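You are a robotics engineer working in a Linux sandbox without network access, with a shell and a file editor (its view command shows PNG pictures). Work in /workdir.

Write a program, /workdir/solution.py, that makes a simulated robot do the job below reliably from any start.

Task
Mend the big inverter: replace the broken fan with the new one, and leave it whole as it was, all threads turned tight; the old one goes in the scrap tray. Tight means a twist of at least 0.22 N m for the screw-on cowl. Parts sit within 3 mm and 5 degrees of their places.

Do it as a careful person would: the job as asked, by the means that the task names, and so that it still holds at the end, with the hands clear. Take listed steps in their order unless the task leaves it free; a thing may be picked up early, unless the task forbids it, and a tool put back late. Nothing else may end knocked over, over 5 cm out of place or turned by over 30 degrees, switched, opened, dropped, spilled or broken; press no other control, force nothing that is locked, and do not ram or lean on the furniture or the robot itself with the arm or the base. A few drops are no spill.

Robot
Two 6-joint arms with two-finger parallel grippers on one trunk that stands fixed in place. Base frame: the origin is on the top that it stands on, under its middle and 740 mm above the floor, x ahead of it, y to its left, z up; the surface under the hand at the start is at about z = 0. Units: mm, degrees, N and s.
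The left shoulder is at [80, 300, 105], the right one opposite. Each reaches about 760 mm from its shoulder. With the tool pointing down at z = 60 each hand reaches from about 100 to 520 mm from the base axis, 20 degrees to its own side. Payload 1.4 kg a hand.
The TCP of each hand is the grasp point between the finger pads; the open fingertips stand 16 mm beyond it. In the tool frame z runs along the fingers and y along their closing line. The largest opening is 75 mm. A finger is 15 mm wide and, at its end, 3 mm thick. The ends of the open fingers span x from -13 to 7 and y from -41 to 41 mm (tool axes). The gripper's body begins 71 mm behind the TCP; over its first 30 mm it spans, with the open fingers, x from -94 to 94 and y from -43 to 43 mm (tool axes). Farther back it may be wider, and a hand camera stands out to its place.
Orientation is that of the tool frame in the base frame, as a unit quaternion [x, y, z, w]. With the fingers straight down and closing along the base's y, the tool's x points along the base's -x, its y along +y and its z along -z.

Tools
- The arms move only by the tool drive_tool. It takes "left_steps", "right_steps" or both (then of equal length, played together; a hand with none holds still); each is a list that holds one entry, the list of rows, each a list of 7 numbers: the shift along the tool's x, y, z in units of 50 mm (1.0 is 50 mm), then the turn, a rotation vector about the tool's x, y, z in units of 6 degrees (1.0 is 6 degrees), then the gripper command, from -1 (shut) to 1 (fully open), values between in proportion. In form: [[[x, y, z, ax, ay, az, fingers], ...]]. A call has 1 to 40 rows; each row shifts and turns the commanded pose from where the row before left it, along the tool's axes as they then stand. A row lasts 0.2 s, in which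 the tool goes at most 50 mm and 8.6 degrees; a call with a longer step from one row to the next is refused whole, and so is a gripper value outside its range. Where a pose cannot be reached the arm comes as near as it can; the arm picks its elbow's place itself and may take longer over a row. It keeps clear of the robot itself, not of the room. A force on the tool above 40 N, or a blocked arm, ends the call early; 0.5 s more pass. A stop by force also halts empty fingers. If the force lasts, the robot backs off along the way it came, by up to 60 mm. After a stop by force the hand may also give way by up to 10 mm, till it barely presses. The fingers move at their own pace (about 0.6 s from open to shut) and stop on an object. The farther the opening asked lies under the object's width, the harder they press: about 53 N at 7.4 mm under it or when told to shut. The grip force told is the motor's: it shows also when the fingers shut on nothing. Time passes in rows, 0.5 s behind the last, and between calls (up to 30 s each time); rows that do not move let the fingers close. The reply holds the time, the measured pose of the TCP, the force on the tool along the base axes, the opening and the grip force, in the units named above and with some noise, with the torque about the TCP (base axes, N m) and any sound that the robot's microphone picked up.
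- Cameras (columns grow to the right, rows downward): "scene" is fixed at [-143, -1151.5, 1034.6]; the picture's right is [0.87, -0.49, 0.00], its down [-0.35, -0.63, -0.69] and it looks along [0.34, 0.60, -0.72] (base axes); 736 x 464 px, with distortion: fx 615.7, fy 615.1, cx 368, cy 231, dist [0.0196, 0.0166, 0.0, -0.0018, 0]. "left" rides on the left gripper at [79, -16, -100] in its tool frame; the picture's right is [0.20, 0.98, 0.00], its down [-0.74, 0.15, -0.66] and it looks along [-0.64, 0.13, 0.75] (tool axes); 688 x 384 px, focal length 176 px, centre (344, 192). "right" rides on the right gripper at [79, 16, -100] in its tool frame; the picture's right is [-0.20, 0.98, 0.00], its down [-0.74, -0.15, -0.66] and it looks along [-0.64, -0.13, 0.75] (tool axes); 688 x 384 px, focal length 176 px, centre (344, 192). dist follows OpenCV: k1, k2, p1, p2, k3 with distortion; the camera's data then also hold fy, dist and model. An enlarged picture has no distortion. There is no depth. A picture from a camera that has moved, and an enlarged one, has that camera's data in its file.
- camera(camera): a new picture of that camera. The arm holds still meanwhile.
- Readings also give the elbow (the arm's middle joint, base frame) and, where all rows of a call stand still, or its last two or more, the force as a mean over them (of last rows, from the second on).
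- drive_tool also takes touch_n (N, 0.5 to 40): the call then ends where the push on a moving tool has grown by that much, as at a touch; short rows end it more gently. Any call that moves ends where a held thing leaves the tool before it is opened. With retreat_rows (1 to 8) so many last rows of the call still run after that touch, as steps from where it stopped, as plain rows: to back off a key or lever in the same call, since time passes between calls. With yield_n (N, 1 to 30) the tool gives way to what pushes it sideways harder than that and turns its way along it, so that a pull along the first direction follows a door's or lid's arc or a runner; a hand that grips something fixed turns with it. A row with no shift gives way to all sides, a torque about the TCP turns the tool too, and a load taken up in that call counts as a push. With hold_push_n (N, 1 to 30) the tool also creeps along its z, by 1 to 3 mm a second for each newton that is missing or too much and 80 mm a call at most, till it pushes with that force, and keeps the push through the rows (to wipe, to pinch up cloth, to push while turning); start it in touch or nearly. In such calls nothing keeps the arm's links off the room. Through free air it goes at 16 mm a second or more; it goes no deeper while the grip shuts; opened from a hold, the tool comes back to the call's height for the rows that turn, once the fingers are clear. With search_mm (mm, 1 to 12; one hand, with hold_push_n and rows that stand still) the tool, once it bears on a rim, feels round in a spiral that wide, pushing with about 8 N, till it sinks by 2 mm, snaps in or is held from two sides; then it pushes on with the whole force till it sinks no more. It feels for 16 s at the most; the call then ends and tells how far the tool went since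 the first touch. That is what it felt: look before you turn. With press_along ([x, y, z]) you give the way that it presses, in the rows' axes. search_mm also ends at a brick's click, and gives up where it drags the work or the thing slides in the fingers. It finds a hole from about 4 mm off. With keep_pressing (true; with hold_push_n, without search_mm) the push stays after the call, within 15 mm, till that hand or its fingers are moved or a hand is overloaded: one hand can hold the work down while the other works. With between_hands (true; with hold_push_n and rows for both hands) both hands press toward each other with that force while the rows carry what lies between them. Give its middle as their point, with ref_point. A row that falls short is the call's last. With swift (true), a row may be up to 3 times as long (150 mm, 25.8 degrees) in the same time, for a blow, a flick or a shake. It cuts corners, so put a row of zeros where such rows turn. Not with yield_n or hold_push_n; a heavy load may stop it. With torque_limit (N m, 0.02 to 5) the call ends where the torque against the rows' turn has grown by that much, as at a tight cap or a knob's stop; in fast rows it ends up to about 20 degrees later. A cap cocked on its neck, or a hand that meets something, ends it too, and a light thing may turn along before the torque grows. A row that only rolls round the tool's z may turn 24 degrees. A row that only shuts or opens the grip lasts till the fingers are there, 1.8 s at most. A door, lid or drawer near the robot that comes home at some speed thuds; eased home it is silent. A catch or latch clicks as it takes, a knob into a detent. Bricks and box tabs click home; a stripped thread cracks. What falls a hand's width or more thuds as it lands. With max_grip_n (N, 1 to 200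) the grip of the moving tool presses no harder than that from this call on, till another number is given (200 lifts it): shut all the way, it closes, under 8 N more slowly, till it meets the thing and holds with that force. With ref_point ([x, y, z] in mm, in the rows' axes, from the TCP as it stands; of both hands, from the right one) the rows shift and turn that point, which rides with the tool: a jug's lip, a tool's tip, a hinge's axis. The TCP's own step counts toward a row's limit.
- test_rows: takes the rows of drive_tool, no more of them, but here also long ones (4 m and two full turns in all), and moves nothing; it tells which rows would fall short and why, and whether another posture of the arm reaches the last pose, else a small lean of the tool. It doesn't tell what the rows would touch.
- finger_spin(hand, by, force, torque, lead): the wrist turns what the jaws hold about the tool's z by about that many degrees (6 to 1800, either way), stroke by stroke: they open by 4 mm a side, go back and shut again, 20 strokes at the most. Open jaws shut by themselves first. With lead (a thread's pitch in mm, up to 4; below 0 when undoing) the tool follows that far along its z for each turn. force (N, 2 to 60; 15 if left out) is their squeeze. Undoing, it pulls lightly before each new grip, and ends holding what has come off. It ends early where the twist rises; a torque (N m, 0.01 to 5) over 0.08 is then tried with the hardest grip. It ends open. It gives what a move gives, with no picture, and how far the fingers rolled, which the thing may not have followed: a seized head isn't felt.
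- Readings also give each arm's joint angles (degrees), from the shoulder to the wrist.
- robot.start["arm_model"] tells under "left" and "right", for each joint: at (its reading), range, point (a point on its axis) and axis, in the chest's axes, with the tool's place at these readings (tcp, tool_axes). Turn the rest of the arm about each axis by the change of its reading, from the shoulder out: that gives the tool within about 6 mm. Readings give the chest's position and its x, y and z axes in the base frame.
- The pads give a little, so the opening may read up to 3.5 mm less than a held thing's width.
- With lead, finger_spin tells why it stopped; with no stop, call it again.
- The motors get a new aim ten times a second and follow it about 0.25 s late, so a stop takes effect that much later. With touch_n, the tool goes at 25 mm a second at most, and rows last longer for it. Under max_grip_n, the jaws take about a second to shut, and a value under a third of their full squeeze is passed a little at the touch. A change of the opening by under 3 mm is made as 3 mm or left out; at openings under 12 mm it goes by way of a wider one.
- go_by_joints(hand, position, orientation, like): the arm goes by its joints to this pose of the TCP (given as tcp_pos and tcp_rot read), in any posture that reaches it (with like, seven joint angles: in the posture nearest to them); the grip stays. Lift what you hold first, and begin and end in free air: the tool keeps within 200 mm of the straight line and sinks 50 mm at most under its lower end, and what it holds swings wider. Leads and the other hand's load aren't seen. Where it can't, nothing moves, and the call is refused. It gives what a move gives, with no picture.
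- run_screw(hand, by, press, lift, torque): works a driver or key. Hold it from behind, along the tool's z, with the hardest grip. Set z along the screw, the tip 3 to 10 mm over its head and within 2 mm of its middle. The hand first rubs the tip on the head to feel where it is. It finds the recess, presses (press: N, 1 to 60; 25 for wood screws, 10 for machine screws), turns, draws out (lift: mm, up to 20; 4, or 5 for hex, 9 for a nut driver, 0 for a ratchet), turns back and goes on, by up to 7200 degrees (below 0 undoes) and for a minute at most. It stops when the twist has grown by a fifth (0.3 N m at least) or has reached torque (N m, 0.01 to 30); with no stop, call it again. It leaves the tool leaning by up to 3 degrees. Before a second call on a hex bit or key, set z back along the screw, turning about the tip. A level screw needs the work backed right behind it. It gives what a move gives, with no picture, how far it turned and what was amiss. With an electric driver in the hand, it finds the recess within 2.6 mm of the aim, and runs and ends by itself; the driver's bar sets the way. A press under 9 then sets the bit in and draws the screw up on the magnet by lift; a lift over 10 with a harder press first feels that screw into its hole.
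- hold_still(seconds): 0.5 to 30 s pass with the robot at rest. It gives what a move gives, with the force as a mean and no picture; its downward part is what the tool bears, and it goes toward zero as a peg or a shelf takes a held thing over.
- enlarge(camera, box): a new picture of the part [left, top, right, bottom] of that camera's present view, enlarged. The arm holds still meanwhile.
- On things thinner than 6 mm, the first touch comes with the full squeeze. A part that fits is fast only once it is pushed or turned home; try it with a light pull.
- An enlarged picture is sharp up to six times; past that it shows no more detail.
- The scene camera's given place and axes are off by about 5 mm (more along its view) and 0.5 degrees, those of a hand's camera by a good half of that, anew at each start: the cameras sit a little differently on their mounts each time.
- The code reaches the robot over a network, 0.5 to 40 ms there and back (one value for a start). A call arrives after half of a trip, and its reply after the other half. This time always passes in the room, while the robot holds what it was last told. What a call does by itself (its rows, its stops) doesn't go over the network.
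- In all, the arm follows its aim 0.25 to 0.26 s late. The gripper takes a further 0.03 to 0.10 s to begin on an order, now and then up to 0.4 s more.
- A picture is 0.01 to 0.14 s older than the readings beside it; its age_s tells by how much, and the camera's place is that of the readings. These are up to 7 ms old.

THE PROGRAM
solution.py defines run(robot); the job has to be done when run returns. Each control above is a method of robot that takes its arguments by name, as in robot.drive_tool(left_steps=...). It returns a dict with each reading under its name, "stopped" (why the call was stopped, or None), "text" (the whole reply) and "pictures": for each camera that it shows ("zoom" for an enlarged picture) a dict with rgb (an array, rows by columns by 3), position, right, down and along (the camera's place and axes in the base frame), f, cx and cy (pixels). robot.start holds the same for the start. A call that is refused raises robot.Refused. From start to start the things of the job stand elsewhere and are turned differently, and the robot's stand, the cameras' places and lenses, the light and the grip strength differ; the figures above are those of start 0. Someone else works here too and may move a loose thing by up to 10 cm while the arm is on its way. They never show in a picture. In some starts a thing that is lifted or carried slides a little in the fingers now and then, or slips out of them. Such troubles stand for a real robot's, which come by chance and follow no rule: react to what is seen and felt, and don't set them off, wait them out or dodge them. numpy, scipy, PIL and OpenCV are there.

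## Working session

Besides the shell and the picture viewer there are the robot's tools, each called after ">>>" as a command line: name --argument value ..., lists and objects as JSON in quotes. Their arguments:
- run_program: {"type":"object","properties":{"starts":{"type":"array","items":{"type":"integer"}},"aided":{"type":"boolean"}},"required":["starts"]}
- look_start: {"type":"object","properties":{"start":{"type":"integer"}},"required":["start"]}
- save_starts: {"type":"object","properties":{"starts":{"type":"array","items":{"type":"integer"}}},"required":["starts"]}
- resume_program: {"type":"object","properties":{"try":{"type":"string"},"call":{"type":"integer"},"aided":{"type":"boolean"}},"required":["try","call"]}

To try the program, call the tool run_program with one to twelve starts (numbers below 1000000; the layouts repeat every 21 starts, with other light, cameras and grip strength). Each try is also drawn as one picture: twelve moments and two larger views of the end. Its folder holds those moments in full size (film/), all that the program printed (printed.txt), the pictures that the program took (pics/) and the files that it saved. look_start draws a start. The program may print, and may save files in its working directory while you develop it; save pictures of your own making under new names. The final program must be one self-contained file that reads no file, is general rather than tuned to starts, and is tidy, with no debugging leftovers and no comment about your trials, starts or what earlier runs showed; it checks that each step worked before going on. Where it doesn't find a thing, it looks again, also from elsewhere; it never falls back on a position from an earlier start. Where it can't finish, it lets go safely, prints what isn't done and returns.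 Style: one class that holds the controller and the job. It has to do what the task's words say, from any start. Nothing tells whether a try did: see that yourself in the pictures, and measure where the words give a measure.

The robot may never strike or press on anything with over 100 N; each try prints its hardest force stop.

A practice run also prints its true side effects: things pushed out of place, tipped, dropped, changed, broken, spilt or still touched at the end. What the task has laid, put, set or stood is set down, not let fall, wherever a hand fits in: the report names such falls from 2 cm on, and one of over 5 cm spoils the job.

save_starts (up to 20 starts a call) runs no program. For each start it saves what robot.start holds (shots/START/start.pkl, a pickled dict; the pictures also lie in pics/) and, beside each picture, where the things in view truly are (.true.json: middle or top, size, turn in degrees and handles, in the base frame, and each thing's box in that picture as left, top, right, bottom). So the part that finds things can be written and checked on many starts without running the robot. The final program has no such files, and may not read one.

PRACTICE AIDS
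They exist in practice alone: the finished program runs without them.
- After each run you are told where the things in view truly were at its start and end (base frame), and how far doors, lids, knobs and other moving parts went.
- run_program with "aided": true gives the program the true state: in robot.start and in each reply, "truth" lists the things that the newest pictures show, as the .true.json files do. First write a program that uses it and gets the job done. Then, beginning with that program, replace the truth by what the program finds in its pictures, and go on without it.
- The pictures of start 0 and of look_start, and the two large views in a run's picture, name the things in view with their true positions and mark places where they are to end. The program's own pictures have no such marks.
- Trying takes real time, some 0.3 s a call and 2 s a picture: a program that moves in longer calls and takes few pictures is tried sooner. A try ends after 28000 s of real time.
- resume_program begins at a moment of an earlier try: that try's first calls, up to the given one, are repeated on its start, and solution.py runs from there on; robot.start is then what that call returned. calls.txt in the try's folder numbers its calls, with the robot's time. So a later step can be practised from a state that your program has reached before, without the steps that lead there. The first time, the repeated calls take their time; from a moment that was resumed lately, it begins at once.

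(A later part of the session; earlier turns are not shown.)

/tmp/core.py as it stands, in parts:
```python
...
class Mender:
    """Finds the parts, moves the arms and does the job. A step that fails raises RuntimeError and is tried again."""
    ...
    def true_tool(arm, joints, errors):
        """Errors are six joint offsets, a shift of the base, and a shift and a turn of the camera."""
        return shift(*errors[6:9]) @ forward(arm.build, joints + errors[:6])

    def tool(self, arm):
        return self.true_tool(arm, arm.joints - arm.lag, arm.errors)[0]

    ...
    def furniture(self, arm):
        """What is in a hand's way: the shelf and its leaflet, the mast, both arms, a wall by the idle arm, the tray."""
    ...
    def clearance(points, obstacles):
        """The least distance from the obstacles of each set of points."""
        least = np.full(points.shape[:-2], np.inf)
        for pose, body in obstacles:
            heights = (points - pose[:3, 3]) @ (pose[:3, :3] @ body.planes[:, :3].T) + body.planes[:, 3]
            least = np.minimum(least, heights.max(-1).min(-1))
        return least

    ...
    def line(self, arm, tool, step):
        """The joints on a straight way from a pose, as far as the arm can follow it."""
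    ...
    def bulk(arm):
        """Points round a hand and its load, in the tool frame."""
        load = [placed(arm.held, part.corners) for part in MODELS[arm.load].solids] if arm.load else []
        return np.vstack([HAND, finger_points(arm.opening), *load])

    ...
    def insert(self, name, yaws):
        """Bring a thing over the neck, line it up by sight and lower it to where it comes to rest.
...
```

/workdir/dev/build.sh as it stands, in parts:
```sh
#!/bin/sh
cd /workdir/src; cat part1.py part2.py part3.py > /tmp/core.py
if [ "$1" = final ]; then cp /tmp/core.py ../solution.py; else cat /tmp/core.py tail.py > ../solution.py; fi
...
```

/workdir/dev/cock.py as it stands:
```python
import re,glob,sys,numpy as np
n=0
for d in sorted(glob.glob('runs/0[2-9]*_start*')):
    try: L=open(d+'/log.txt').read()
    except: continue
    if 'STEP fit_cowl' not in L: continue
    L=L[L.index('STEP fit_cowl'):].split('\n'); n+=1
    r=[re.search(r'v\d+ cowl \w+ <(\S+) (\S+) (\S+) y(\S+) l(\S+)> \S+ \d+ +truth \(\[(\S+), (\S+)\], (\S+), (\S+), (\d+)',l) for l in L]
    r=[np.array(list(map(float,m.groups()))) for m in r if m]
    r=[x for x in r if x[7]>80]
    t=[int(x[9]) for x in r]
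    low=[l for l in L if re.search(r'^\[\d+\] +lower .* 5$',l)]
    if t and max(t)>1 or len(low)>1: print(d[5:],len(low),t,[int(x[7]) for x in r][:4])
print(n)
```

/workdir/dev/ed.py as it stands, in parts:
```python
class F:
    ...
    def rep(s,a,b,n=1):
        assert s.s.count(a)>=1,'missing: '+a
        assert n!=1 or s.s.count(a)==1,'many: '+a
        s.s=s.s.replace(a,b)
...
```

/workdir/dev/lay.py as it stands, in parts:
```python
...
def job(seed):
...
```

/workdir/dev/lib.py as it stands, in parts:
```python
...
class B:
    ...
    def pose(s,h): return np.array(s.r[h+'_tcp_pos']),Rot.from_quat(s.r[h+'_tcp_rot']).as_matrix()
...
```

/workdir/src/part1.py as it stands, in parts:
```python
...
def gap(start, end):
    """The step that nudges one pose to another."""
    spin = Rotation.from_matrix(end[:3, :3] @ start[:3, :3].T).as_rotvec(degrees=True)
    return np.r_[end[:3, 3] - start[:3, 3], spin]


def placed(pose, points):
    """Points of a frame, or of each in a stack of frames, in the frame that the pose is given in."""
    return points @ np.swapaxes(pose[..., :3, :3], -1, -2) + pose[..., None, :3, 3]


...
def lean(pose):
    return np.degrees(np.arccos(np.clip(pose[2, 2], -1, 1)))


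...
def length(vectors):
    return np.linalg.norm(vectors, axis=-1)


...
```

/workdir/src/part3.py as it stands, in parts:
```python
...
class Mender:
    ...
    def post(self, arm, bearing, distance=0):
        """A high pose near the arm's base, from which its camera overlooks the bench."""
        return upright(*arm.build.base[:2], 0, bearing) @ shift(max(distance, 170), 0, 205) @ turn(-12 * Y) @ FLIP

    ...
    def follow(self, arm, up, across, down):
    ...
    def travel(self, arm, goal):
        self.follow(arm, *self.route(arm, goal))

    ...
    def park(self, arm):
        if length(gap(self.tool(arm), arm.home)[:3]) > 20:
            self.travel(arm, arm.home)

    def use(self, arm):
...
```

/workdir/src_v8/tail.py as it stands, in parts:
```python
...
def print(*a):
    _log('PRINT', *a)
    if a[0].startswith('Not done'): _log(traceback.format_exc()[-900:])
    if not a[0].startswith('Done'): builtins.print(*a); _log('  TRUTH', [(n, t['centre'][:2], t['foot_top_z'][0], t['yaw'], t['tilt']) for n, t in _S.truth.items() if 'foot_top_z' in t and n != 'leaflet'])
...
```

```bash
cd /workdir; cat > /tmp/dbg.py <<'EOF'
import sys,os,traceback; os.environ['WIDE']='0.25'; sys.path.insert(0,'/workdir/dev')
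import lay
from lay import *
np.set_printoptions(precision=1,suppress=True)
R=Mender.route; seen=[]
def route(s,arm,goal):
    try: return R(s,arm,goal)
    except RuntimeError as e:
        if goal is arm.home and not seen:
            seen.append(1); print(e, 'from',s.tool(arm)[:3,3],'lean',180-lean(s.tool(arm)),'joints',arm.joints,'open',arm.opening)
            start,points,fixed,things=s.tool(arm),s.bulk(arm),s.furniture(arm),s.things(arm.load)
            print([round(float(s.clearance(placed(start,points),[f]))) for f in fixed])
            for height in (205,245,285):
                up,down=(s.line(arm,pose,(height-pose[2,3])*Z) for pose in (start,goal))
                across=np.linspace(up[-1],down[-1],20); sw=placed(s.true_tool(arm,across,arm.errors),points)
                print(height,[round(float(s.clearance(sw,[f]).min())) for f in fixed],s.clearance(sw,things).min(),sw[...,2].min(),up[-1],down[-1])
        raise
Mender.route=route
for seed in (113,149): seen.clear(); print(job(seed)[3])
EOF
python /tmp/dbg.py
```

```text
no clear way for the right hand from [ 206.  -240.9   74.3] lean 29.337982490346292 joints [  6.3 -29.6 137.9  67.7  60.9 -81.8] open 28.0
[249, 282, 204, 222, 49, 438, 36, 33]
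205 [217, 308, 205, 206, 56, 437, 3, 159] 141.86844153197265 182.86844153197265 [  6.3 -38.8 113.5  85.2  60.9 -81.8] [-12.  -21.7 102.5  85.2  90.    0. ]
245 [239, 329, 211, 197, 84, 436, 3, 196] 179.01644345766675 220.22707801405943 [  6.3 -42.9 107.9  85.   60.9 -81.8] [-12.  -27.2  96.8  85.4  90.    0. ]
285 [253, 350, 222, 193, 109, 435, 3, 235] 201.88326686806573 258.54366821684664 [  6.3 -44.2 101.1  85.1  60.9 -81.8] [-12.  -30.5  90.4  85.   90.    0. ]
['lput', 'lput', 'rput', '!fit_new_fan:no clear way for the right h', '!fit_new_fan:no clear way for the right h', '!fit_new_fan:no clear way for the right h', '!fit_new_fan:no clear way for the right h']
no clear way for the right hand from [ 225.  -263.7   74.6] lean 30.77155393789792 joints [ -3.8 -23.1 134.5  70.1  59.3 -93.1] open 28.0
[230, 263, 236, 253, 68, 467, 12, 33]
205 [217, 306, 212, 229, 62, 459, -14, 157] 139.8205383490319 180.8205383490319 [ -3.8 -37.2 113.5  85.2  59.3 -93.1] [-12.  -21.7 102.5  85.2  90.    0. ]
245 [239, 327, 223, 220, 87, 455, -13, 194] 177.01826393885068 218.01826393885068 [ -3.8 -41.5 108.3  84.8  59.3 -93.1] [-12.  -27.1  96.8  85.4  90.    0. ]
285 [253, 348, 230, 213, 106, 453, -12, 232] 213.22044643258118 256.23735897069776 [ -3.8 -43.  101.8  84.8  59.3 -93.1] [-12.  -30.5  90.4  85.   90.    0. ]
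['lput', 'lput', 'rput', '!fit_new_fan:no clear way for the right h', '!fit_new_fan:no clear way for the right h', '!fit_new_fan:no clear way for the right h', '!fit_new_fan:no clear way for the right h']
```

```bash
cd /workdir; cat > /tmp/e.py <<'EOF'
import sys; sys.path.insert(0,'/workdir/dev')
from ed import F
with F('part3.py') as f:
    f.rep('''        if length(gap(self.tool(arm), arm.home)[:3]) > 20:
            self.travel(arm, arm.home)
''','''        """Take a hand to its place of rest; by way of a place farther from the wall, if need be."""
        if length(gap(self.tool(arm), arm.home)[:3]) > 20:
            try:
                legs = self.route(arm, arm.home)
            except RuntimeError:
                self.travel(arm, self.post(arm, -25 * arm.side, 230))
                legs = self.route(arm, arm.home)
            self.follow(arm, *legs)
''')
EOF
python /tmp/e.py; dev/build.sh; python /tmp/dbg.py | grep "^\['"; (WIDE=0.25 nohup python dev/lay.py 400 1100 > /tmp/lay.txt 2>&1 &)
```

```text
['lput', 'lput', 'rput']
['lput', 'lput', 'rput']
```

>>> run_program --starts '[199,200,201,202,203,204,205,206,207,208,209,210]' --aided true

```text
start 199: the program ran to its end; ended at 609 s after 490 calls; force stops 0; side effects: none; picture: runs/061_start199/film.png
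truly, at the start (base frame, mm): big inverter middle [277.0, -156.0, 49.0], turned -162.0 degrees; new fan middle [299.0, 188.0, 21.0], turned -85.0 degrees; screw-on cowl middle [234.0, -170.0, 118.0], turned -162.0 degrees; mend scrap top [422.0, -478.0, 4.0], turned -72.0 degrees; scrap tray middle [422.0, -478.0, 15.0], turned -72.0 degrees; leaflet middle [646.0, -137.0, 203.0], turned -89.0 degrees
truly, at the end (base frame, mm): big inverter middle [277.0, -156.0, 49.0], turned -162.0 degrees; new fan middle [234.0, -170.0, 76.0], turned -162.0 degrees; screw-on cowl middle [234.0, -170.0, 118.0], turned -147.0 degrees; broken fan middle [424.0, -478.0, 25.0], turned 108.0 degrees; mend scrap top [422.0, -478.0, 4.0], turned -72.0 degrees; scrap tray middle [422.0, -478.0, 15.0], turned -72.0 degrees

start 200: the program ran to its end; ended at 663 s after 525 calls; force stops 0; side effects: none; picture: runs/061_start200/film.png
truly, at the start (base frame, mm): big inverter middle [402.0, 321.0, 49.0], turned -89.0 degrees; new fan middle [190.0, 200.0, 21.0], turned 48.0 degrees; screw-on cowl middle [403.0, 276.0, 118.0], turned -89.0 degrees; mend scrap top [414.0, -150.0, 4.0], turned -72.0 degrees; scrap tray middle [414.0, -150.0, 15.0], turned -72.0 degrees
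truly, at the end (base frame, mm): big inverter middle [402.0, 321.0, 49.0], turned -89.0 degrees; screw-on cowl middle [403.0, 276.0, 118.0], turned -89.0 degrees; broken fan middle [402.0, -141.0, 25.0], turned -148.0 degrees; mend scrap top [415.0, -150.0, 4.0], turned -72.0 degrees; scrap tray middle [415.0, -150.0, 15.0], turned -72.0 degrees

start 201: the program ran to its end; ended at 621 s after 498 calls; force stops 0; side effects: none; picture: runs/061_start201/film.png
truly, at the start (base frame, mm): big inverter middle [359.0, -201.0, 49.0], turned -92.0 degrees; new fan middle [121.0, -170.0, 21.0], turned 103.0 degrees; screw-on cowl middle [358.0, -246.0, 118.0], turned -92.0 degrees; mend scrap top [296.0, -593.0, 4.0], turned -76.0 degrees; scrap tray middle [296.0, -593.0, 15.0], turned -76.0 degrees
truly, at the end (base frame, mm): big inverter middle [359.0, -201.0, 49.0], turned -92.0 degrees; screw-on cowl middle [358.0, -246.0, 118.0], turned -77.0 degrees; broken fan middle [297.0, -592.0, 25.0], turned 105.0 degrees; mend scrap top [296.0, -593.0, 4.0], turned -76.0 degrees; scrap tray middle [296.0, -593.0, 15.0], turned -76.0 degrees; leaflet middle [654.0, -362.0, 203.0], turned -90.0 degrees

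start 202: the program ran to its end; ended at 600 s after 498 calls; force stops 0; side effects: none; picture: runs/061_start202/film.png
truly, at the start (base frame, mm): big inverter middle [280.0, -311.0, 49.0], turned -124.0 degrees; new fan middle [309.0, -71.0, 21.0], turned -132.0 degrees; screw-on cowl middle [255.0, -348.0, 118.0], turned -124.0 degrees; mend scrap top [227.0, -573.0, 4.0], turned -55.0 degrees; leaflet middle [649.0, -361.0, 203.0], turned -87.0 degrees; scrap tray middle [227.0, -573.0, 15.0], turned -55.0 degrees
truly, at the end (base frame, mm): big inverter middle [280.0, -311.0, 49.0], turned -124.0 degrees; screw-on cowl middle [255.0, -348.0, 118.0], turned -94.0 degrees; broken fan middle [225.0, -573.0, 25.0], turned -145.0 degrees; mend scrap top [227.0, -573.0, 4.0], turned -55.0 degrees; scrap tray middle [227.0, -573.0, 15.0], turned -55.0 degrees; leaflet middle [649.0, -361.0, 203.0], turned -87.0 degrees

start 203: the program ran to its end; ended at 605 s after 467 calls; force stops 0; side effects: none; picture: runs/061_start203/film.png
truly, at the start (base frame, mm): big inverter middle [358.0, -151.0, 49.0], turned -91.0 degrees; new fan middle [298.0, 196.0, 21.0], turned 77.0 degrees; screw-on cowl middle [358.0, -196.0, 118.0], turned -91.0 degrees; mend scrap top [365.0, -539.0, 4.0], turned -119.0 degrees; scrap tray middle [365.0, -539.0, 15.0], turned -119.0 degrees; leaflet middle [657.0, -87.0, 203.0], turned -93.0 degrees
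truly, at the end (base frame, mm): big inverter middle [358.0, -151.0, 49.0], turned -91.0 degrees; new fan middle [358.0, -196.0, 76.0], turned 89.0 degrees; screw-on cowl middle [358.0, -196.0, 118.0], turned -76.0 degrees; broken fan middle [366.0, -540.0, 25.0], turned 151.0 degrees; mend scrap top [365.0, -539.0, 4.0], turned -119.0 degrees; scrap tray middle [365.0, -539.0, 15.0], turned -119.0 degrees

start 204: the program ran to its end; ended at 613 s after 485 calls; force stops 0; side effects: none; picture: runs/061_start204/film.png
truly, at the start (base frame, mm): big inverter middle [422.0, -299.0, 49.0], turned -94.0 degrees; new fan middle [396.0, -97.0, 21.0], turned -176.0 degrees; screw-on cowl middle [420.0, -344.0, 118.0], turned -94.0 degrees; mend scrap top [225.0, -608.0, 4.0], turned -117.0 degrees; scrap tray middle [225.0, -608.0, 15.0], turned -117.0 degrees
truly, at the end (base frame, mm): big inverter middle [422.0, -299.0, 49.0], turned -94.0 degrees; screw-on cowl middle [420.0, -344.0, 118.0], turned 176.0 degrees; broken fan middle [223.0, -608.0, 25.0], turned -117.0 degrees; mend scrap top [225.0, -608.0, 4.0], turned -117.0 degrees; scrap tray middle [225.0, -608.0, 15.0], turned -117.0 degrees; leaflet middle [656.0, -277.0, 203.0], turned -90.0 degrees

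start 205: the program ran to its end; ended at 588 s after 466 calls; force stops 0; side effects: none; picture: runs/061_start205/film.png
truly, at the start (base frame, mm): big inverter middle [339.0, 321.0, 49.0], turned -53.0 degrees; new fan middle [314.0, 627.0, 21.0], turned -174.0 degrees; screw-on cowl middle [366.0, 285.0, 118.0], turned -53.0 degrees; mend scrap top [307.0, -79.0, 4.0], turned -75.0 degrees; scrap tray middle [307.0, -79.0, 15.0], turned -75.0 degrees; leaflet middle [645.0, 218.0, 203.0], turned -92.0 degrees
truly, at the end (base frame, mm): big inverter middle [339.0, 321.0, 49.0], turned -53.0 degrees; new fan middle [366.0, 285.0, 76.0], turned 127.0 degrees; screw-on cowl middle [366.0, 285.0, 118.0], turned -98.0 degrees; broken fan middle [310.0, -81.0, 25.0], turned -76.0 degrees; mend scrap top [307.0, -79.0, 4.0], turned -75.0 degrees; scrap tray middle [307.0, -79.0, 15.0], turned -75.0 degrees; leaflet middle [645.0, 218.0, 203.0], turned -92.0 degrees

start 206: the program ran to its end; ended at 696 s after 572 calls; force stops 0; side effects: none; picture: runs/061_start206/film.png
truly, at the start (base frame, mm): big inverter middle [362.0, -145.0, 49.0], turned -111.0 degrees; new fan middle [376.0, 176.0, 21.0], turned 48.0 degrees; screw-on cowl middle [346.0, -187.0, 118.0], turned -111.0 degrees; mend scrap top [333.0, -451.0, 4.0], turned -124.0 degrees; scrap tray middle [333.0, -451.0, 15.0], turned -124.0 degrees; leaflet middle [654.0, -52.0, 203.0], turned -93.0 degrees
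truly, at the end (base frame, mm): big inverter middle [362.0, -145.0, 49.0], turned -111.0 degrees; new fan middle [346.0, -187.0, 76.0], turned 70.0 degrees; screw-on cowl middle [346.0, -187.0, 118.0], turned -66.0 degrees; broken fan middle [331.0, -449.0, 25.0], turned 146.0 degrees; mend scrap top [333.0, -451.0, 4.0], turned -124.0 degrees; scrap tray middle [333.0, -451.0, 15.0], turned -124.0 degrees

start 207: the program ran to its end; ended at 574 s after 459 calls; force stops 0; side effects: none; picture: runs/061_start207/film.png
truly, at the start (base frame, mm): big inverter middle [298.0, -240.0, 49.0], turned -133.0 degrees; new fan middle [181.0, -28.0, 21.0], turned 113.0 degrees; screw-on cowl middle [267.0, -273.0, 118.0], turned -133.0 degrees; mend scrap top [229.0, -643.0, 4.0], turned -109.0 degrees; leaflet middle [633.0, -240.0, 203.0], turned -90.0 degrees; scrap tray middle [229.0, -643.0, 15.0], turned -109.0 degrees
truly, at the end (base frame, mm): big inverter middle [298.0, -240.0, 49.0], turned -133.0 degrees; screw-on cowl middle [267.0, -273.0, 118.0], turned -178.0 degrees; broken fan middle [229.0, -643.0, 25.0], turned 161.0 degrees; mend scrap top [229.0, -643.0, 4.0], turned -109.0 degrees; scrap tray middle [229.0, -643.0, 15.0], turned -109.0 degrees; leaflet middle [633.0, -240.0, 203.0], turned -90.0 degrees

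start 208: the program ran to its end; ended at 592 s after 473 calls; force stops 0; side effects: none; picture: runs/061_start208/film.png
truly, at the start (base frame, mm): big inverter middle [375.0, -279.0, 49.0], turned -94.0 degrees; new fan middle [174.0, -92.0, 21.0], turned 16.0 degrees; screw-on cowl middle [372.0, -324.0, 118.0], turned -94.0 degrees; mend scrap top [294.0, -622.0, 4.0], turned -53.0 degrees; leaflet middle [647.0, -354.0, 203.0], turned -94.0 degrees; scrap tray middle [294.0, -622.0, 15.0], turned -53.0 degrees
truly, at the end (base frame, mm): big inverter middle [375.0, -279.0, 49.0], turned -94.0 degrees; screw-on cowl middle [372.0, -324.0, 118.0], turned -94.0 degrees; broken fan middle [291.0, -623.0, 25.0], turned -143.0 degrees; mend scrap top [294.0, -622.0, 4.0], turned -53.0 degrees; scrap tray middle [294.0, -622.0, 15.0], turned -53.0 degrees; leaflet middle [647.0, -354.0, 203.0], turned -94.0 degrees

start 209: the program ran to its end; ended at 600 s after 474 calls; force stops 0; side effects: none; picture: runs/061_start209/film.png
truly, at the start (base frame, mm): big inverter middle [364.0, -264.0, 49.0], turned -90.0 degrees; new fan middle [261.0, -74.0, 21.0], turned 36.0 degrees; screw-on cowl middle [364.0, -309.0, 118.0], turned -23.0 degrees; mend scrap top [311.0, -551.0, 4.0], turned -91.0 degrees; scrap tray middle [311.0, -551.0, 15.0], turned -91.0 degrees; leaflet middle [641.0, -268.0, 203.0], turned -90.0 degrees
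truly, at the end (base frame, mm): big inverter middle [364.0, -264.0, 49.0], turned -90.0 degrees; screw-on cowl middle [364.0, -309.0, 118.0], turned -90.0 degrees; broken fan middle [309.0, -550.0, 25.0], turned 90.0 degrees; mend scrap top [311.0, -551.0, 4.0], turned -91.0 degrees; scrap tray middle [311.0, -551.0, 15.0], turned -91.0 degrees; leaflet middle [641.0, -268.0, 203.0], turned -90.0 degrees

start 210: the program ran to its end; ended at 687 s after 535 calls; force stops 0; side effects: none; picture: runs/061_start210/film.png
truly, at the start (base frame, mm): big inverter middle [292.0, -315.0, 49.0], turned -123.0 degrees; new fan middle [253.0, -46.0, 21.0], turned -151.0 degrees; screw-on cowl middle [267.0, -353.0, 118.0], turned -123.0 degrees; mend scrap top [198.0, -585.0, 4.0], turned -67.0 degrees; leaflet middle [644.0, -352.0, 203.0], turned -91.0 degrees; scrap tray middle [198.0, -585.0, 15.0], turned -67.0 degrees
truly, at the end (base frame, mm): big inverter middle [292.0, -315.0, 49.0], turned -123.0 degrees; screw-on cowl middle [267.0, -353.0, 118.0], turned -108.0 degrees; broken fan middle [198.0, -583.0, 25.0], turned -157.0 degrees; mend scrap top [198.0, -585.0, 4.0], turned -67.0 degrees; scrap tray middle [198.0, -585.0, 15.0], turned -67.0 degrees; leaflet middle [644.0, -352.0, 203.0], turned -91.0 degrees
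Setback: the new fan slipped out of the hand.
Setback: the cowl slipped out of the hand.
```

```bash
cd /workdir; python dev/stats.py 061 | grep -E "FAIL \['|insert|idle|rms"; python dev/cock.py | grep ^061; cut -c1-250 /tmp/lay.txt; awk '/STEP scrap_old_fan/,/Done: scrap/' runs/061_start200/log.txt | grep -vE "\] +d[0-9]+ | = \.$| = True" | cut -c1-150 | tail -22; grep " tray " runs/061_start200/log.txt | grep " v[0-9]" | cut -c1-150
```

```text
('cowl', 'high') 285 share [0.75 0.81 0.92] count 89.0 FAIL ['202:0.5/11'] 15
('inverter', 'bench') 86 share [0.72 0.81 0.94] count 42.0 FAIL ['200:0.46/25'] 1
('new fan', 'bench') 38 share [0.75 0.81 0.91] count 53.0 FAIL ['201:0.54/74', '204:0.47/16', '206:0.46/31'] 22
('new fan', 'hand') 27 share [0.72 0.73 0.83] count 71.0 FAIL ['207:0.68/67'] 1
('old fan', 'hand') 23 share [0.69 0.77 0.86] count 53.0 FAIL ['201:0.66/56', '210:0.64/54'] 2
rms [0.54 0.7  0.84 0.9  0.95 1.08]
insert lowers {3: 10, 4: ['200', '202']}
idle [0.07 0.09 0.11 0.12] tz [0.79 0.82 1.08 1.16]
061_start202 2 [0, 0, 0, 0, 0, 0, 0, 0, 0] [91, 90, 90, 89]
ok 577 neck 197,-292,-168 fan 293,47,136 tray 363,-569,-110 ['!fit_new_fan:the grip did not suit the go'] 5 72s
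ok 618 neck 275,-321,155 fan 112,-202,-164 tray 267,-608,-95 ['CAL1'] 5 9s
ok 703 neck 326,-215,-100 fan 104,203,119 tray 403,-513,-119 ['CAL0'] 5 5s
ok 712 neck 244,-112,100 fan 167,209,-53 tray 243,-619,-63 ['CAL2'] 5 6s
ok 725 neck 306,-215,-109 fan 170,191,-137 tray 220,-651,-124 ['CAL4'] 5 4s
ok 800 neck 392,-237,-95 fan 108,-227,147 tray 229,-505,-50 ['drag', '!fit_new_fan:no grip on the new fan was w'] 5 3s
ok 806 neck 377,-126,40 fan 145,195,-158 tray 354,-601,-64 ['CAL1'] 5 3s
ok 860 neck 278,-193,-56 fan 166,181,-106 tray 268,-467,-112 ['CAL4'] 5 3s
[200] fetch old fan .
[200]  plan old fan .
[200]   = (left grip(w36 c13 phi30) None)
[201]  approach left <400.6 270.2 100.2 y0.6 l29.9> [ 0.  0. 32.]
[206]  look left old fan 22
[207]      v31 old fan OK <405.6 269.4 57.0 y-89.4 l0.2> 0.97 62  truth ([403.0, 276.0], 55.0, -89.0, 0)
[208]  lower left <400.5 269.3 101.2 y0.5 l30.1>
[213]   = 0.25
[213]  clasp left old fan grip(w36 c13 phi30)
[216]  check_load left
[217]      v32 old fan OK <410.0 269.9 104.0 y-89.0 l2.0> 0.87 60 ('slid', array([-0.6,  0.1,  0.6, -0.5, -1. , -0.3])) truth ([406.0, 276.0], 101.0, 
[217] approach left <399.0 -143.1 48.2 y-57.3 l29.2> [ 0.  0. 45.]
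[223] check_load left
[224]     v33 old fan OK <401.7 -147.8 48.7 y-147.0 l0.6> 0.77 53 ('slid', array([-0.3, -0.2,  0.2,  0.1, -0.4, -0.4])) truth ([403.0, -139.0], 40.0, 
[224] look left tray 20
[225]     v34 tray OK <412.0 -159.2 7.1 y-72.9 l1.3> 0.98 51  truth ([414.0, -150.0], 0.0, -72.0, 0)
[225] put left <403.3 -154.5 4.0 y-147.9 l1.3>
[226]  lower left <401.5 -149.9 48.1 y-58.0 l29.6> 20
[238]   = 8.57
[241]  look left old fan 18
[242]      v35 old fan OK <399.8 -151.4 10.5 y31.6 l1.6> 0.70 73  truth ([402.0, -141.0], 4.0, -148.0, 0)
[242] PRINT Done: scrap the old fan.
[39]      v9 tray OK <409.5 -151.5 1.4 y108.0 l0.2> 0.88 60  truth ([414.0, -150.0], 0.0, -72.0, 0)
[225]     v34 tray OK <412.0 -159.2 7.1 y-72.9 l1.3> 0.98 51  truth ([414.0, -150.0], 0.0, -72.0, 0)
```

```bash
cd /workdir; cat /tmp/lay.txt | tail -30; wc -l src/*.py; ps aux | grep lay.py | head
```

```text
ok 577 neck 197,-292,-168 fan 293,47,136 tray 363,-569,-110 ['!fit_new_fan:the grip did not suit the go'] 5 72s
ok 618 neck 275,-321,155 fan 112,-202,-164 tray 267,-608,-95 ['CAL1'] 5 9s
ok 703 neck 326,-215,-100 fan 104,203,119 tray 403,-513,-119 ['CAL0'] 5 5s
ok 712 neck 244,-112,100 fan 167,209,-53 tray 243,-619,-63 ['CAL2'] 5 6s
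ok 725 neck 306,-215,-109 fan 170,191,-137 tray 220,-651,-124 ['CAL4'] 5 4s
ok 800 neck 392,-237,-95 fan 108,-227,147 tray 229,-505,-50 ['drag', '!fit_new_fan:no grip on the new fan was w'] 5 3s
ok 806 neck 377,-126,40 fan 145,195,-158 tray 354,-601,-64 ['CAL1'] 5 3s
ok 860 neck 278,-193,-56 fan 166,181,-106 tray 268,-467,-112 ['CAL4'] 5 3s
    48 src/drops.py
    27 src/inject.py
    22 src/inject2.py
    28 src/inject3.py
   509 src/part1.py
    55 src/part2.py
  1262 src/part3.py
    14 src/resume.py
    74 src/tail.py
  2039 total
agent    19272  0.0  0.0   4320  2648 ?        S    11:44   0:00 grep lay.py
```

```bash
cd /workdir; cat src/part3.py | sed -n 1,420p
```

```text
def surroundings(model, pose, margin):
    """Points round the part of a thing that is measured."""
    return placed(pose, drum([model.span + margin], (max(model.top - 30, 0), model.top + 5)).corners)


def stacked(goals):
    """The poses of a list of (pose, cost), shaped to be combined with each of some grips."""
    return np.array([pose for pose, _ in goals]).reshape(-1, 1, 4, 4)


def pinch(pads, tilt, width, cost):
    """A grip, in a thing's frame. The pads close along the y of their frame, tilted about it, and leave along its z."""
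    return Record(pose=pads @ turn(-tilt * Y) @ FLIP @ shift(0, 0, -10), away=pads[:3, 2], width=width, cost=cost)


def handle_grip(model, yaw, tilt):
    width = model.widths[int(yaw % 180 == 90)]
    return pinch(upright(0, 0, model.hold, yaw), tilt, width, 0.4 * abs(tilt - 12) + 6 * (width > model.widths[0]))


def usual_grips(model):
    return [handle_grip(model, yaw, tilt) for yaw, tilt in grid(model.grips, (-15, 0, 10, 20, 30))]


def all_grips(model):
    """Also those for a thing that has tumbled: aslant, by its two faces, by a cup's wall and across a fan's frame.

    A flat cup that stands on its handle is scooped up by its faces, with one finger pitched in under its edge.
    """
    form, grips = model.form, usual_grips(model)
    grips += [handle_grip(model, yaw, tilt) for yaw, tilt in grid(model.grips, (-45, -30, 45, 52))]
    slant = 0.88 * model.top
    scoop = shift(-3, 0, model.height - 9) @ turn(25 * Y) @ shift(0, 0, -slant / 2 - 8.5)
    for side, yaw, tilt in grid(form.sides, (90, 270), (-25, 0, 25)):
        rim, across = turn(side * Z) @ shift(form.half - 2, 0, 0), turn(90 * Y) @ turn(yaw * Z)
        grips.append(pinch(rim @ shift(-2, 0, model.top / 2) @ across, tilt, model.top, 25))
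        if form.flat:
            grips.append(pinch(rim @ scoop @ across, tilt, slant, 35))
        if form.hollow:
            grips.append(pinch(rim @ shift(0, 0, 4) @ FLIP @ turn(yaw * Z), tilt, 4, 25 + 0.4 * abs(tilt)))
    if not form.hollow:
        grips += [pinch(upright(0, 0, model.top / 2, side) @ turn(tilt * Y) @ shift(0, 0, 5), 0, 2 * form.half, 20)
                  for side, tilt in grid(form.sides, range(0, 360, 15))]
    return grips


def tipped(model, angle, side):
    """The pose of a thing that touches the bench, tipped by an angle toward one of its sides."""
    pose = turn(angle * Y) @ turn(side * Z) @ shift(0, 0, -model.top / 2)
    return shift(0, 0, -min(placed(pose, part.corners)[:, 2].min() for part in model.solids)) @ pose


def hand_height(tools):
    return (tools[..., 2, :3] @ HAND.T).min(-1) + tools[..., 2, 3]


def righting_grips(model):
    """The grips with which a thing can be set on an edge, from where it sinks upright."""
    poses = np.array([tipped(model, angle, side) for angle, side in grid(TIPS, model.form.sides)])
    return [grip for grip in all_grips(model)
            if ((hand_height(poses @ grip.pose) > 16) & ((poses @ grip.pose)[:, 2, 2] < -0.25)).any()]


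TIPS = (22, 35, 46)
PLAY = np.array([0.16, 0, 0, 0, 0.12, 0.1])
PITCH = 3.0
FREE_TURN = 620
STROKE_TILT = 20
TWIST = 0.7
HAND = np.vstack([grid((-94, -60, -30, 0, 30, 60, 94), (-43, 0, 43), (-71,)), grid((-94, 104), (-43, 0, 43), (-105,)),
                  grid((-100, 10), (-50, 50), (-170, -230))])
LID = grid(range(-165, 80, 10), range(-70, 71, 10), [85])
LOOSE_HEIGHT = 64
LADEN_INVERTER = block((-178, 88), (-78, 78), (-99, 85 + LOOSE_HEIGHT))
SHELF, WALL = 505, 420
ZONE = ((60, 570), (-860, 860))
ON_BENCH, AT_NECK, IN_HAND = (5, 5, 5, 0.7, 0.7, 5), (4, 4, 0.7, 0.25, 0.25, 3), (3, 0.6, 3, 0.5, 3, 1)
LOOSE, ASLANT = (20, 20, 20, 6, 6, 10), (5, 5, 5, 3, 3, 5)
HOVER = 32
CALIBRATION_VIEWS = ((-25, 0, 68, 0, 20), (0, 0, 42, 50, 20), (0, 0, 42, -50, 20), (-40, 45, 50, -15, 20),
                     (15, -30, 40, 10, 20), (0, 0, 45, 30, 28), (-20, 0, 55, -30, 15), (0, 20, 45, 60, 15))


class Mender:
    """Finds the parts, moves the arms and does the job. A step that fails raises RuntimeError and is tried again."""

    def __init__(self, robot):
        self.robot = robot
        self.poses = {}
        self.fallen = set()
        self.lost = False
        self.studied = None
        self.avoided = []
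        self.main = None
        self.turned = 0.0
        self.filter_yaw = None
        self.snapped = False
        self.arms = [self.new_arm(name, side) for name, side in (("left", 1), ("right", -1))]
        self.take_readings(robot.start)

    # Readings and the arms' own errors

    def new_arm(self, name, side):
        start = self.robot.start
        build = arm_lengths(start["arm_model"][name], np.array(start["chest position"]))
        reading = frame(start[f"{name}_tcp_pos"], Rotation.from_quat(start[f"{name}_tcp_rot"]).as_matrix())
        arm = Record(name=name, side=side, build=build, first=reading, command=reading, fingers=1.0,
                     joints=backward(build, reading)[0], lag=np.zeros(6), errors=np.zeros(15), calibrated=False,
                     mount=np.linalg.inv(reading) @ camera_pose(start["pictures"][name]), load=None, held=None,
                     grip=None, measured=False, barred=[])
        arm.home = self.post(arm, 12 * side)
        arm.room = solid(np.vstack([placed(arm.home, np.vstack([HAND, grid([0], (-45, 45), [17])])),
                                    drum([45], (0, 380), middle=build.base).corners]))
        arm.room.planes[:, 3] -= 20
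        return arm

    def take_readings(self, reply):
        for arm in self.arms:
            if f"{arm.name}_tcp_pos" in reply:
                axes = Rotation.from_quat(reply[f"{arm.name}_tcp_rot"]).as_matrix()
                arm.reading = frame(reply[f"{arm.name}_tcp_pos"], axes)
                joints = backward(arm.build, arm.reading)[0]
                arm.lag, arm.joints = np.clip(arm.lag + joints - arm.joints, -PLAY, PLAY), joints
                arm.opening, arm.torque = reply[f"{arm.name}_opening"], reply[f"{arm.name}_ft_torque"][2]

    def call(self, control, **arguments):
        try:
            reply = getattr(self.robot, control)(**arguments)
        except self.robot.Refused as refusal:
            raise RuntimeError(f"{control} was refused: {refusal}") from refusal
        self.take_readings(reply)
        self.snapped |= "snap" in reply.get("text", "")
        return reply

    @staticmethod
    def true_tool(arm, joints, errors):
        """Errors are six joint offsets, a shift of the base, and a shift and a turn of the camera."""
        return shift(*errors[6:9]) @ forward(arm.build, joints + errors[:6])

    def tool(self, arm):
        return self.true_tool(arm, arm.joints - arm.lag, arm.errors)[0]

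    @staticmethod
    def joints_for(arm, tools):
        return backward(arm.build, shift(*-arm.errors[6:9]) @ tools) - arm.errors[:6] + arm.lag

    def leeway(self, arm, joints):
        """How far the joints are from their ends, and the idle arm's elbow from the wall that may be beside it."""
        least = np.minimum(joints - arm.build.limits[:, 0], arm.build.limits[:, 1] - joints).min(-1)
        if arm is self.main:
            return least
        swing = np.radians(arm.side * joints[:, 0])
        elbow = arm.side * skeleton(arm.build, joints)[2, :, 1] + 55 * abs(np.sin(swing)) + 45 * abs(np.cos(swing))
        return np.minimum(least, (WALL + 8 - elbow) / 2)

    @staticmethod
    def bearing(arm, pose):
        x, y, _ = pose[:3, 3] - arm.build.base
        return np.degrees(np.arctan2(y, x))

    @staticmethod
    def distance(arm, pose):
        return length((pose[:3, 3] - arm.build.base)[:2])

    # Room to move

    def furniture(self, arm):
        """What is in a hand's way: the shelf and its leaflet, the mast, both arms, a wall by the idle arm, the tray."""
        fixed = [block((SHELF, 700), (-1000, 1000), (45, 72)),
                 solid([(x, y, z) for y in (-1000, 1000) for x, z in ((530, 0), (530, 70), (720, 380), (720, 0))]),
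                 drum([50], (0, 90)), drum([32], (0, 700)), drum([52], (0, 150), middle=arm.build.base)]
        fixed += [other.room for other in self.arms if other is not arm]
        if self.main is not None:
            fixed.append(block((-200, 700), -self.main.side * np.array([WALL, 600]), (0, 700)))
        if "tray" in self.poses:
            fixed.append(solid(placed(self.poses["tray"], grid((-68, 68), (-58, 58), (0, 24)))))
        return [(np.eye(4), body) for body in fixed]

    def things(self, *but):
        return [(pose, part) for name, pose in self.poses.items() if name not in but for part in MODELS[name].solids]

    @staticmethod
    def clearance(points, obstacles):
        """The least distance from the obstacles of each set of points."""
        least = np.full(points.shape[:-2], np.inf)
        for pose, body in obstacles:
            heights = (points - pose[:3, 3]) @ (pose[:3, :3] @ body.planes[:, :3].T) + body.planes[:, 3]
            least = np.minimum(least, heights.max(-1).min(-1))
        return least

    def post(self, arm, bearing, distance=0):
        """A high pose near the arm's base, from which its camera overlooks the bench."""
        return upright(*arm.build.base[:2], 0, bearing) @ shift(max(distance, 170), 0, 205) @ turn(-12 * Y) @ FLIP

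    def within_reach(self, arm, tool, margin=2.5):
        """The joints for a pose in free air, with the fingers tilted out or in as far as the wrist needs."""
        axis = turn(self.joints_for(arm, tool)[0, 0] * Z)[:3, 1]
        tools = [nudged(tool, np.r_[ZERO, -tilt * axis]) for tilt in sorted(range(-15, 60), key=abs)]
        joints = self.joints_for(arm, np.array(tools))
        for least in (margin, 0.3):
            fits = self.leeway(arm, joints) > least
            if fits.any():
                return joints[fits.argmax()]
        raise RuntimeError(f"a pose is beyond the {arm.name} arm")

    def line(self, arm, tool, step):
        """The joints on a straight way from a pose, as far as the arm can follow it."""
        way = [self.within_reach(arm, tool)]
        for part in np.linspace(ZERO, step, int(length(step) / 15) + 2)[1:]:
            try:
                way.append(self.within_reach(arm, shift(*part) @ tool))
            except RuntimeError:
                return np.array(way + way[-1:])
        return np.array(way)

    # Moving

    @staticmethod
    def rows_for(arm, joints, pace, turn_pace):
        """The robot's rows from the commanded pose through rows of joint angles, and the pose where they end."""
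        rows, pose = [], arm.command
        for goal in forward(arm.build, joints):
            step = gap(pose, goal)
            count = int(max(length(step[:3]) / pace, length(step[3:]) / turn_pace)) + 1
            for _ in range(count):
                in_tool_axes = step.reshape(2, 3) @ pose[:3, :3] / count
                rows.append([*(in_tool_axes / [[50], [6]]).ravel().tolist(), arm.fingers])
                pose = nudged(pose, step / count)
        return rows, pose

    def play(self, arm, joints, pace, rests=0, **options):
        rows, arm.command = self.rows_for(arm, joints, pace, 7)
        rows += [[0.0] * 6 + [arm.fingers]] * rests
        for first in range(0, len(rows), 40):
            reply = self.call("drive_tool", **{f"{arm.name}_steps": [rows[first:first + 40]]}, **options)
            if reply["stopped"]:
                break
        miss = gap(arm.reading, arm.command)
        if reply["stopped"] or "hold_push_n" in options or length(miss[:3]) > 20 or length(miss[3:]) > 8:
            arm.command = arm.reading
        return reply

    def drive(self, arm, joints, pace=25.0, rests=0, **options):
        """Go through rows of joint angles, at most pace mm in a row of the robot's; back off from an obstacle."""
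        way = np.vstack([arm.joints, joints])
        reply = self.play(arm, joints, pace, rests, **options)
        if arm.load and arm.opening < arm.grip.width / 5:
            self.find_fallen(arm)
        if reply["stopped"] and not {"touch_n", "torque_limit"} & set(options):
            self.avoided.append(self.tool(arm)[:3, 3])
            self.play(arm, way[:max(length(way - arm.joints).argmin(), 1)][::-1][:3], 8)
            raise RuntimeError(f"the {arm.name} arm met something")
        return reply

    def stay(self, arm, rests=0, **options):
        return self.drive(arm, backward(arm.build, arm.command), rests=rests, **options)

    def glide(self, arm, tool, pace=25.0, **options):
        return self.drive(arm, self.within_reach(arm, tool, 0.8)[None], pace, **options)

    def settle(self, arm, tool, tolerance=0.6, tries=5):
        """Work off what the soft joints leave between the tool and a pose in free air."""
        for _ in range(tries):
            miss = gap(self.tool(arm), tool)
            if length(miss[:3] * (1, 1, 0.6)) < tolerance and length(miss[3:]) < 1.2 * tolerance:
                return
            arm.command = arm.reading
            self.glide(arm, tool, 8)

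    @staticmethod
    def bulk(arm):
        """Points round a hand and its load, in the tool frame."""
        load = [placed(arm.held, part.corners) for part in MODELS[arm.load].solids] if arm.load else []
        return np.vstack([HAND, finger_points(arm.opening), *load])

    def route(self, arm, goal):
        """The joints for going up, across at the lowest height that is clear, and down to the goal."""
        start, points, fixed, things = self.tool(arm), self.bulk(arm), self.furniture(arm), self.things(arm.load)
        margin = 8 if arm.calibrated else 22
        fixed_margin = min(4, self.clearance(placed(start, points), fixed) - 4)
        floor = LOOSE_HEIGHT + margin if length(gap(start, goal)[:2]) > 60 else margin
        if self.lost:
            things.append((self.poses["inverter"], LADEN_INVERTER))
        for height in np.arange(max(start[2, 3], goal[2, 3]), 290, 8):
            up, down = (self.line(arm, pose, (height - pose[2, 3]) * Z) for pose in (start, goal))
            across = np.linspace(up[-1], down[-1], int(abs(down[-1] - up[-1]).max() / 3) + 2)
            swept = placed(self.true_tool(arm, across, arm.errors), points)
            sinking = placed(self.true_tool(arm, down, arm.errors), HAND)
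            if (min(self.clearance(part, fixed).min() for part in (swept, sinking)) > fixed_margin
                    and self.clearance(swept, things).min() > margin and swept[..., 2].min() > floor):
                return up, across[::-2][::-1], down[::-1]
        raise RuntimeError(f"no clear way for the {arm.name} hand")

    def follow(self, arm, up, across, down):
        descent = self.true_tool(arm, down, arm.errors)
        top, end = descent[[0, -1]]
        if abs(up[-1] - up[0]).max() > 0.4:
            self.drive(arm, up[1:])
        self.drive(arm, across, 30)
        if top[2, 3] > end[2, 3] + 2:
            self.settle(arm, top, 5, 2)
            if not self.lost and self.clearance(placed(descent, self.bulk(arm)), self.things(arm.load)).min() > 7:
                self.drive(arm, down[1:], 15)
            elif self.lower(arm, end, touch=9, step=6) > 6:
                self.rise(arm, 20)
                raise RuntimeError(f"something is in the way of the {arm.name} hand")
        self.settle(arm, end, 2.5, 3)
        if length(gap(self.tool(arm), end)[:3]) > 12:
            raise RuntimeError(f"the {arm.name} hand fell short")

    def travel(self, arm, goal):
        self.follow(arm, *self.route(arm, goal))

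    def approach(self, arm, tool, offset=ZERO):
        """Travel to an offset from a pose, or bar that pose from later plans if the arm can't get on to it."""
        arm.barred.append(tool)
        try:
            legs = self.route(arm, shift(*offset) @ tool)
            joints = np.vstack([*legs, self.line(arm, tool, offset)[::-1]])
            beside = [self.within_reach(arm, shift(*step) @ tool, 0.8) for step in grid((-9, 9), (-9, 9), [0])]
            rows = self.rows_for(arm, np.vstack([joints[::-(len(joints) // 30 + 1)][::-1], beside]), np.inf, np.inf)[0]
            if "fall short" in self.call("test_rows", **{f"{arm.name}_steps": [rows]})["text"]:
                return False
        except RuntimeError:
            return False
        self.follow(arm, *legs)
        arm.barred.pop()
        return True

    def lower(self, arm, tool, beyond=0.0, touch=6, step=3.0, up=Z):
        """Go down to a pose, or so far beyond it, in short steps that keep to the line.

        It ends where something is in the way, and gives the height that is left.
        """
        left, halts = gap(tool, self.tool(arm))[:3] @ up, 0
        heights = np.linspace(left, -beyond, int(abs(left + beyond) / step) + 2)[1:]
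        for count, height in enumerate([*heights, -beyond]):
            arm.command = nudged(arm.command, 0.7 * gap(arm.command, arm.reading))
            reply = self.glide(arm, shift(*height * up) @ tool, step * 0.7, touch_n=touch + 4 * halts if count else 18)
            before, left = left, gap(tool, self.tool(arm))[:3] @ up
            halts = halts + 1 if (reply["stopped"] or left - height > 13) and before - left < 1.2 else 0
            if halts == 2 or height == -beyond and not reply["stopped"]:
                break
        return left

    def rise(self, arm, height, pace=10.0, up=Z):
        self.drive(arm, self.line(arm, self.tool(arm), height * up)[1:], pace)

    def pushing(self, arm, force):
        """The options for a move during which the hand pushes downward."""
        return {"hold_push_n": force, "press_along": (self.tool(arm)[:3, :3].T @ -Z).tolist()}

    def set_fingers(self, arm, opening):
        arm.fingers = float(np.clip(opening / 37.5 - 1, -1, 1))
        self.stay(arm)

    def park(self, arm):
        """Take a hand to its place of rest; by way of a place farther from the wall, if need be."""
        if length(gap(self.tool(arm), arm.home)[:3]) > 20:
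            try:
                legs = self.route(arm, arm.home)
            except RuntimeError:
                self.travel(arm, self.post(arm, -25 * arm.side, 230))
                legs = self.route(arm, arm.home)
            self.follow(arm, *legs)

    def use(self, arm):
        for other in self.arms:
            if other is not arm:
                self.park(other)

    # Seeing

    def snapshot(self, arm, points=None):
        """A picture of a hand's camera (the scene's for no arm), enlarged about the points if some are given."""
        name = arm.name if arm else "scene"
        if points is None:
            picture = self.call("camera", camera=name)["pictures"][name]
        else:
            whole = self.robot.start["pictures"][name]
            eye = self.tool(arm) @ nudged(arm.mount, arm.errors[9:]) if arm else camera_pose(whole)
            size = np.array(whole["rgb"].shape[1::-1])
            pixels = np.clip(project(view_of(whole, eye), points), 0, size)
            half = size / 2 * np.clip((np.ptp(pixels, axis=0) / size).max(), 1 / 6, 0.99)
            centre = np.clip((pixels.min(0) + pixels.max(0)) / 2, half, size - half)
            box = np.r_[centre - half, centre + half].astype(int).tolist()
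            picture = self.call("enlarge", camera=name, box=box)["pictures"]["zoom"]
        if arm is None:
            return view_of(picture, camera_pose(picture))
        reading = frame(arm.reading[:3, 3], camera_pose(picture)[:3, :3] @ arm.mount[:3, :3].T)
        joints = backward(arm.build, reading)[0] - arm.lag
        view = view_of(picture, self.true_tool(arm, joints, arm.errors)[0] @ nudged(arm.mount, arm.errors[9:]))
        view.joints = joints
        return view

    def limbs(self, arm):
        """An arm and its hand as rough bodies."""
        joints = skeleton(arm.build, arm.joints)[:, 0]
        joints[0, 2], ball = 0, np.vstack([48 * np.eye(3), -48 * np.eye(3), grid(*[(-28, 28)] * 3)])
        links = [solid(np.vstack([start + ball, end + ball])) for start, end in zip(joints, joints[1:])]
        plate = (frame(joints[0]), block((-40, 40), (-105, 105), (0, 12)), 0)
        return [(np.eye(4), link, 0) for link in links] + [(self.tool(arm), solid(HAND), 0), plate]

    def covers(self, arm, *but):
        """The bodies that may hide a thing from a camera."""
        poses = {name: pose for name, pose in self.poses.items() if name not in but}
        bodies = [limb for other in self.arms if other is not arm for limb in self.limbs(other)]
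        bodies += [(self.tool(other), finger, 1.5) for other in self.arms for finger in finger_solids(other.opening)]
        if arm and arm.load not in (None, *but):
            poses[arm.load] = self.tool(arm) @ arm.held
        return bodies + [(pose, part, 1.0 if arm and name == arm.load else -0.5)
                         for name, pose in poses.items() for part in MODELS[name].solids]

    def examine(self, arm, view, name, guess, spread, half=12, heights=(0,), swing=None, enough=0.6):
        """Recognise a thing that stands about as guessed; of its like turns, give that nearest to the guess."""
        model, covers = MODELS[name], self.covers(arm, name)
        step = 190 / model.radius
        turns = np.arange(0, model.likeness, step) if swing is None else around(swing, step)
```

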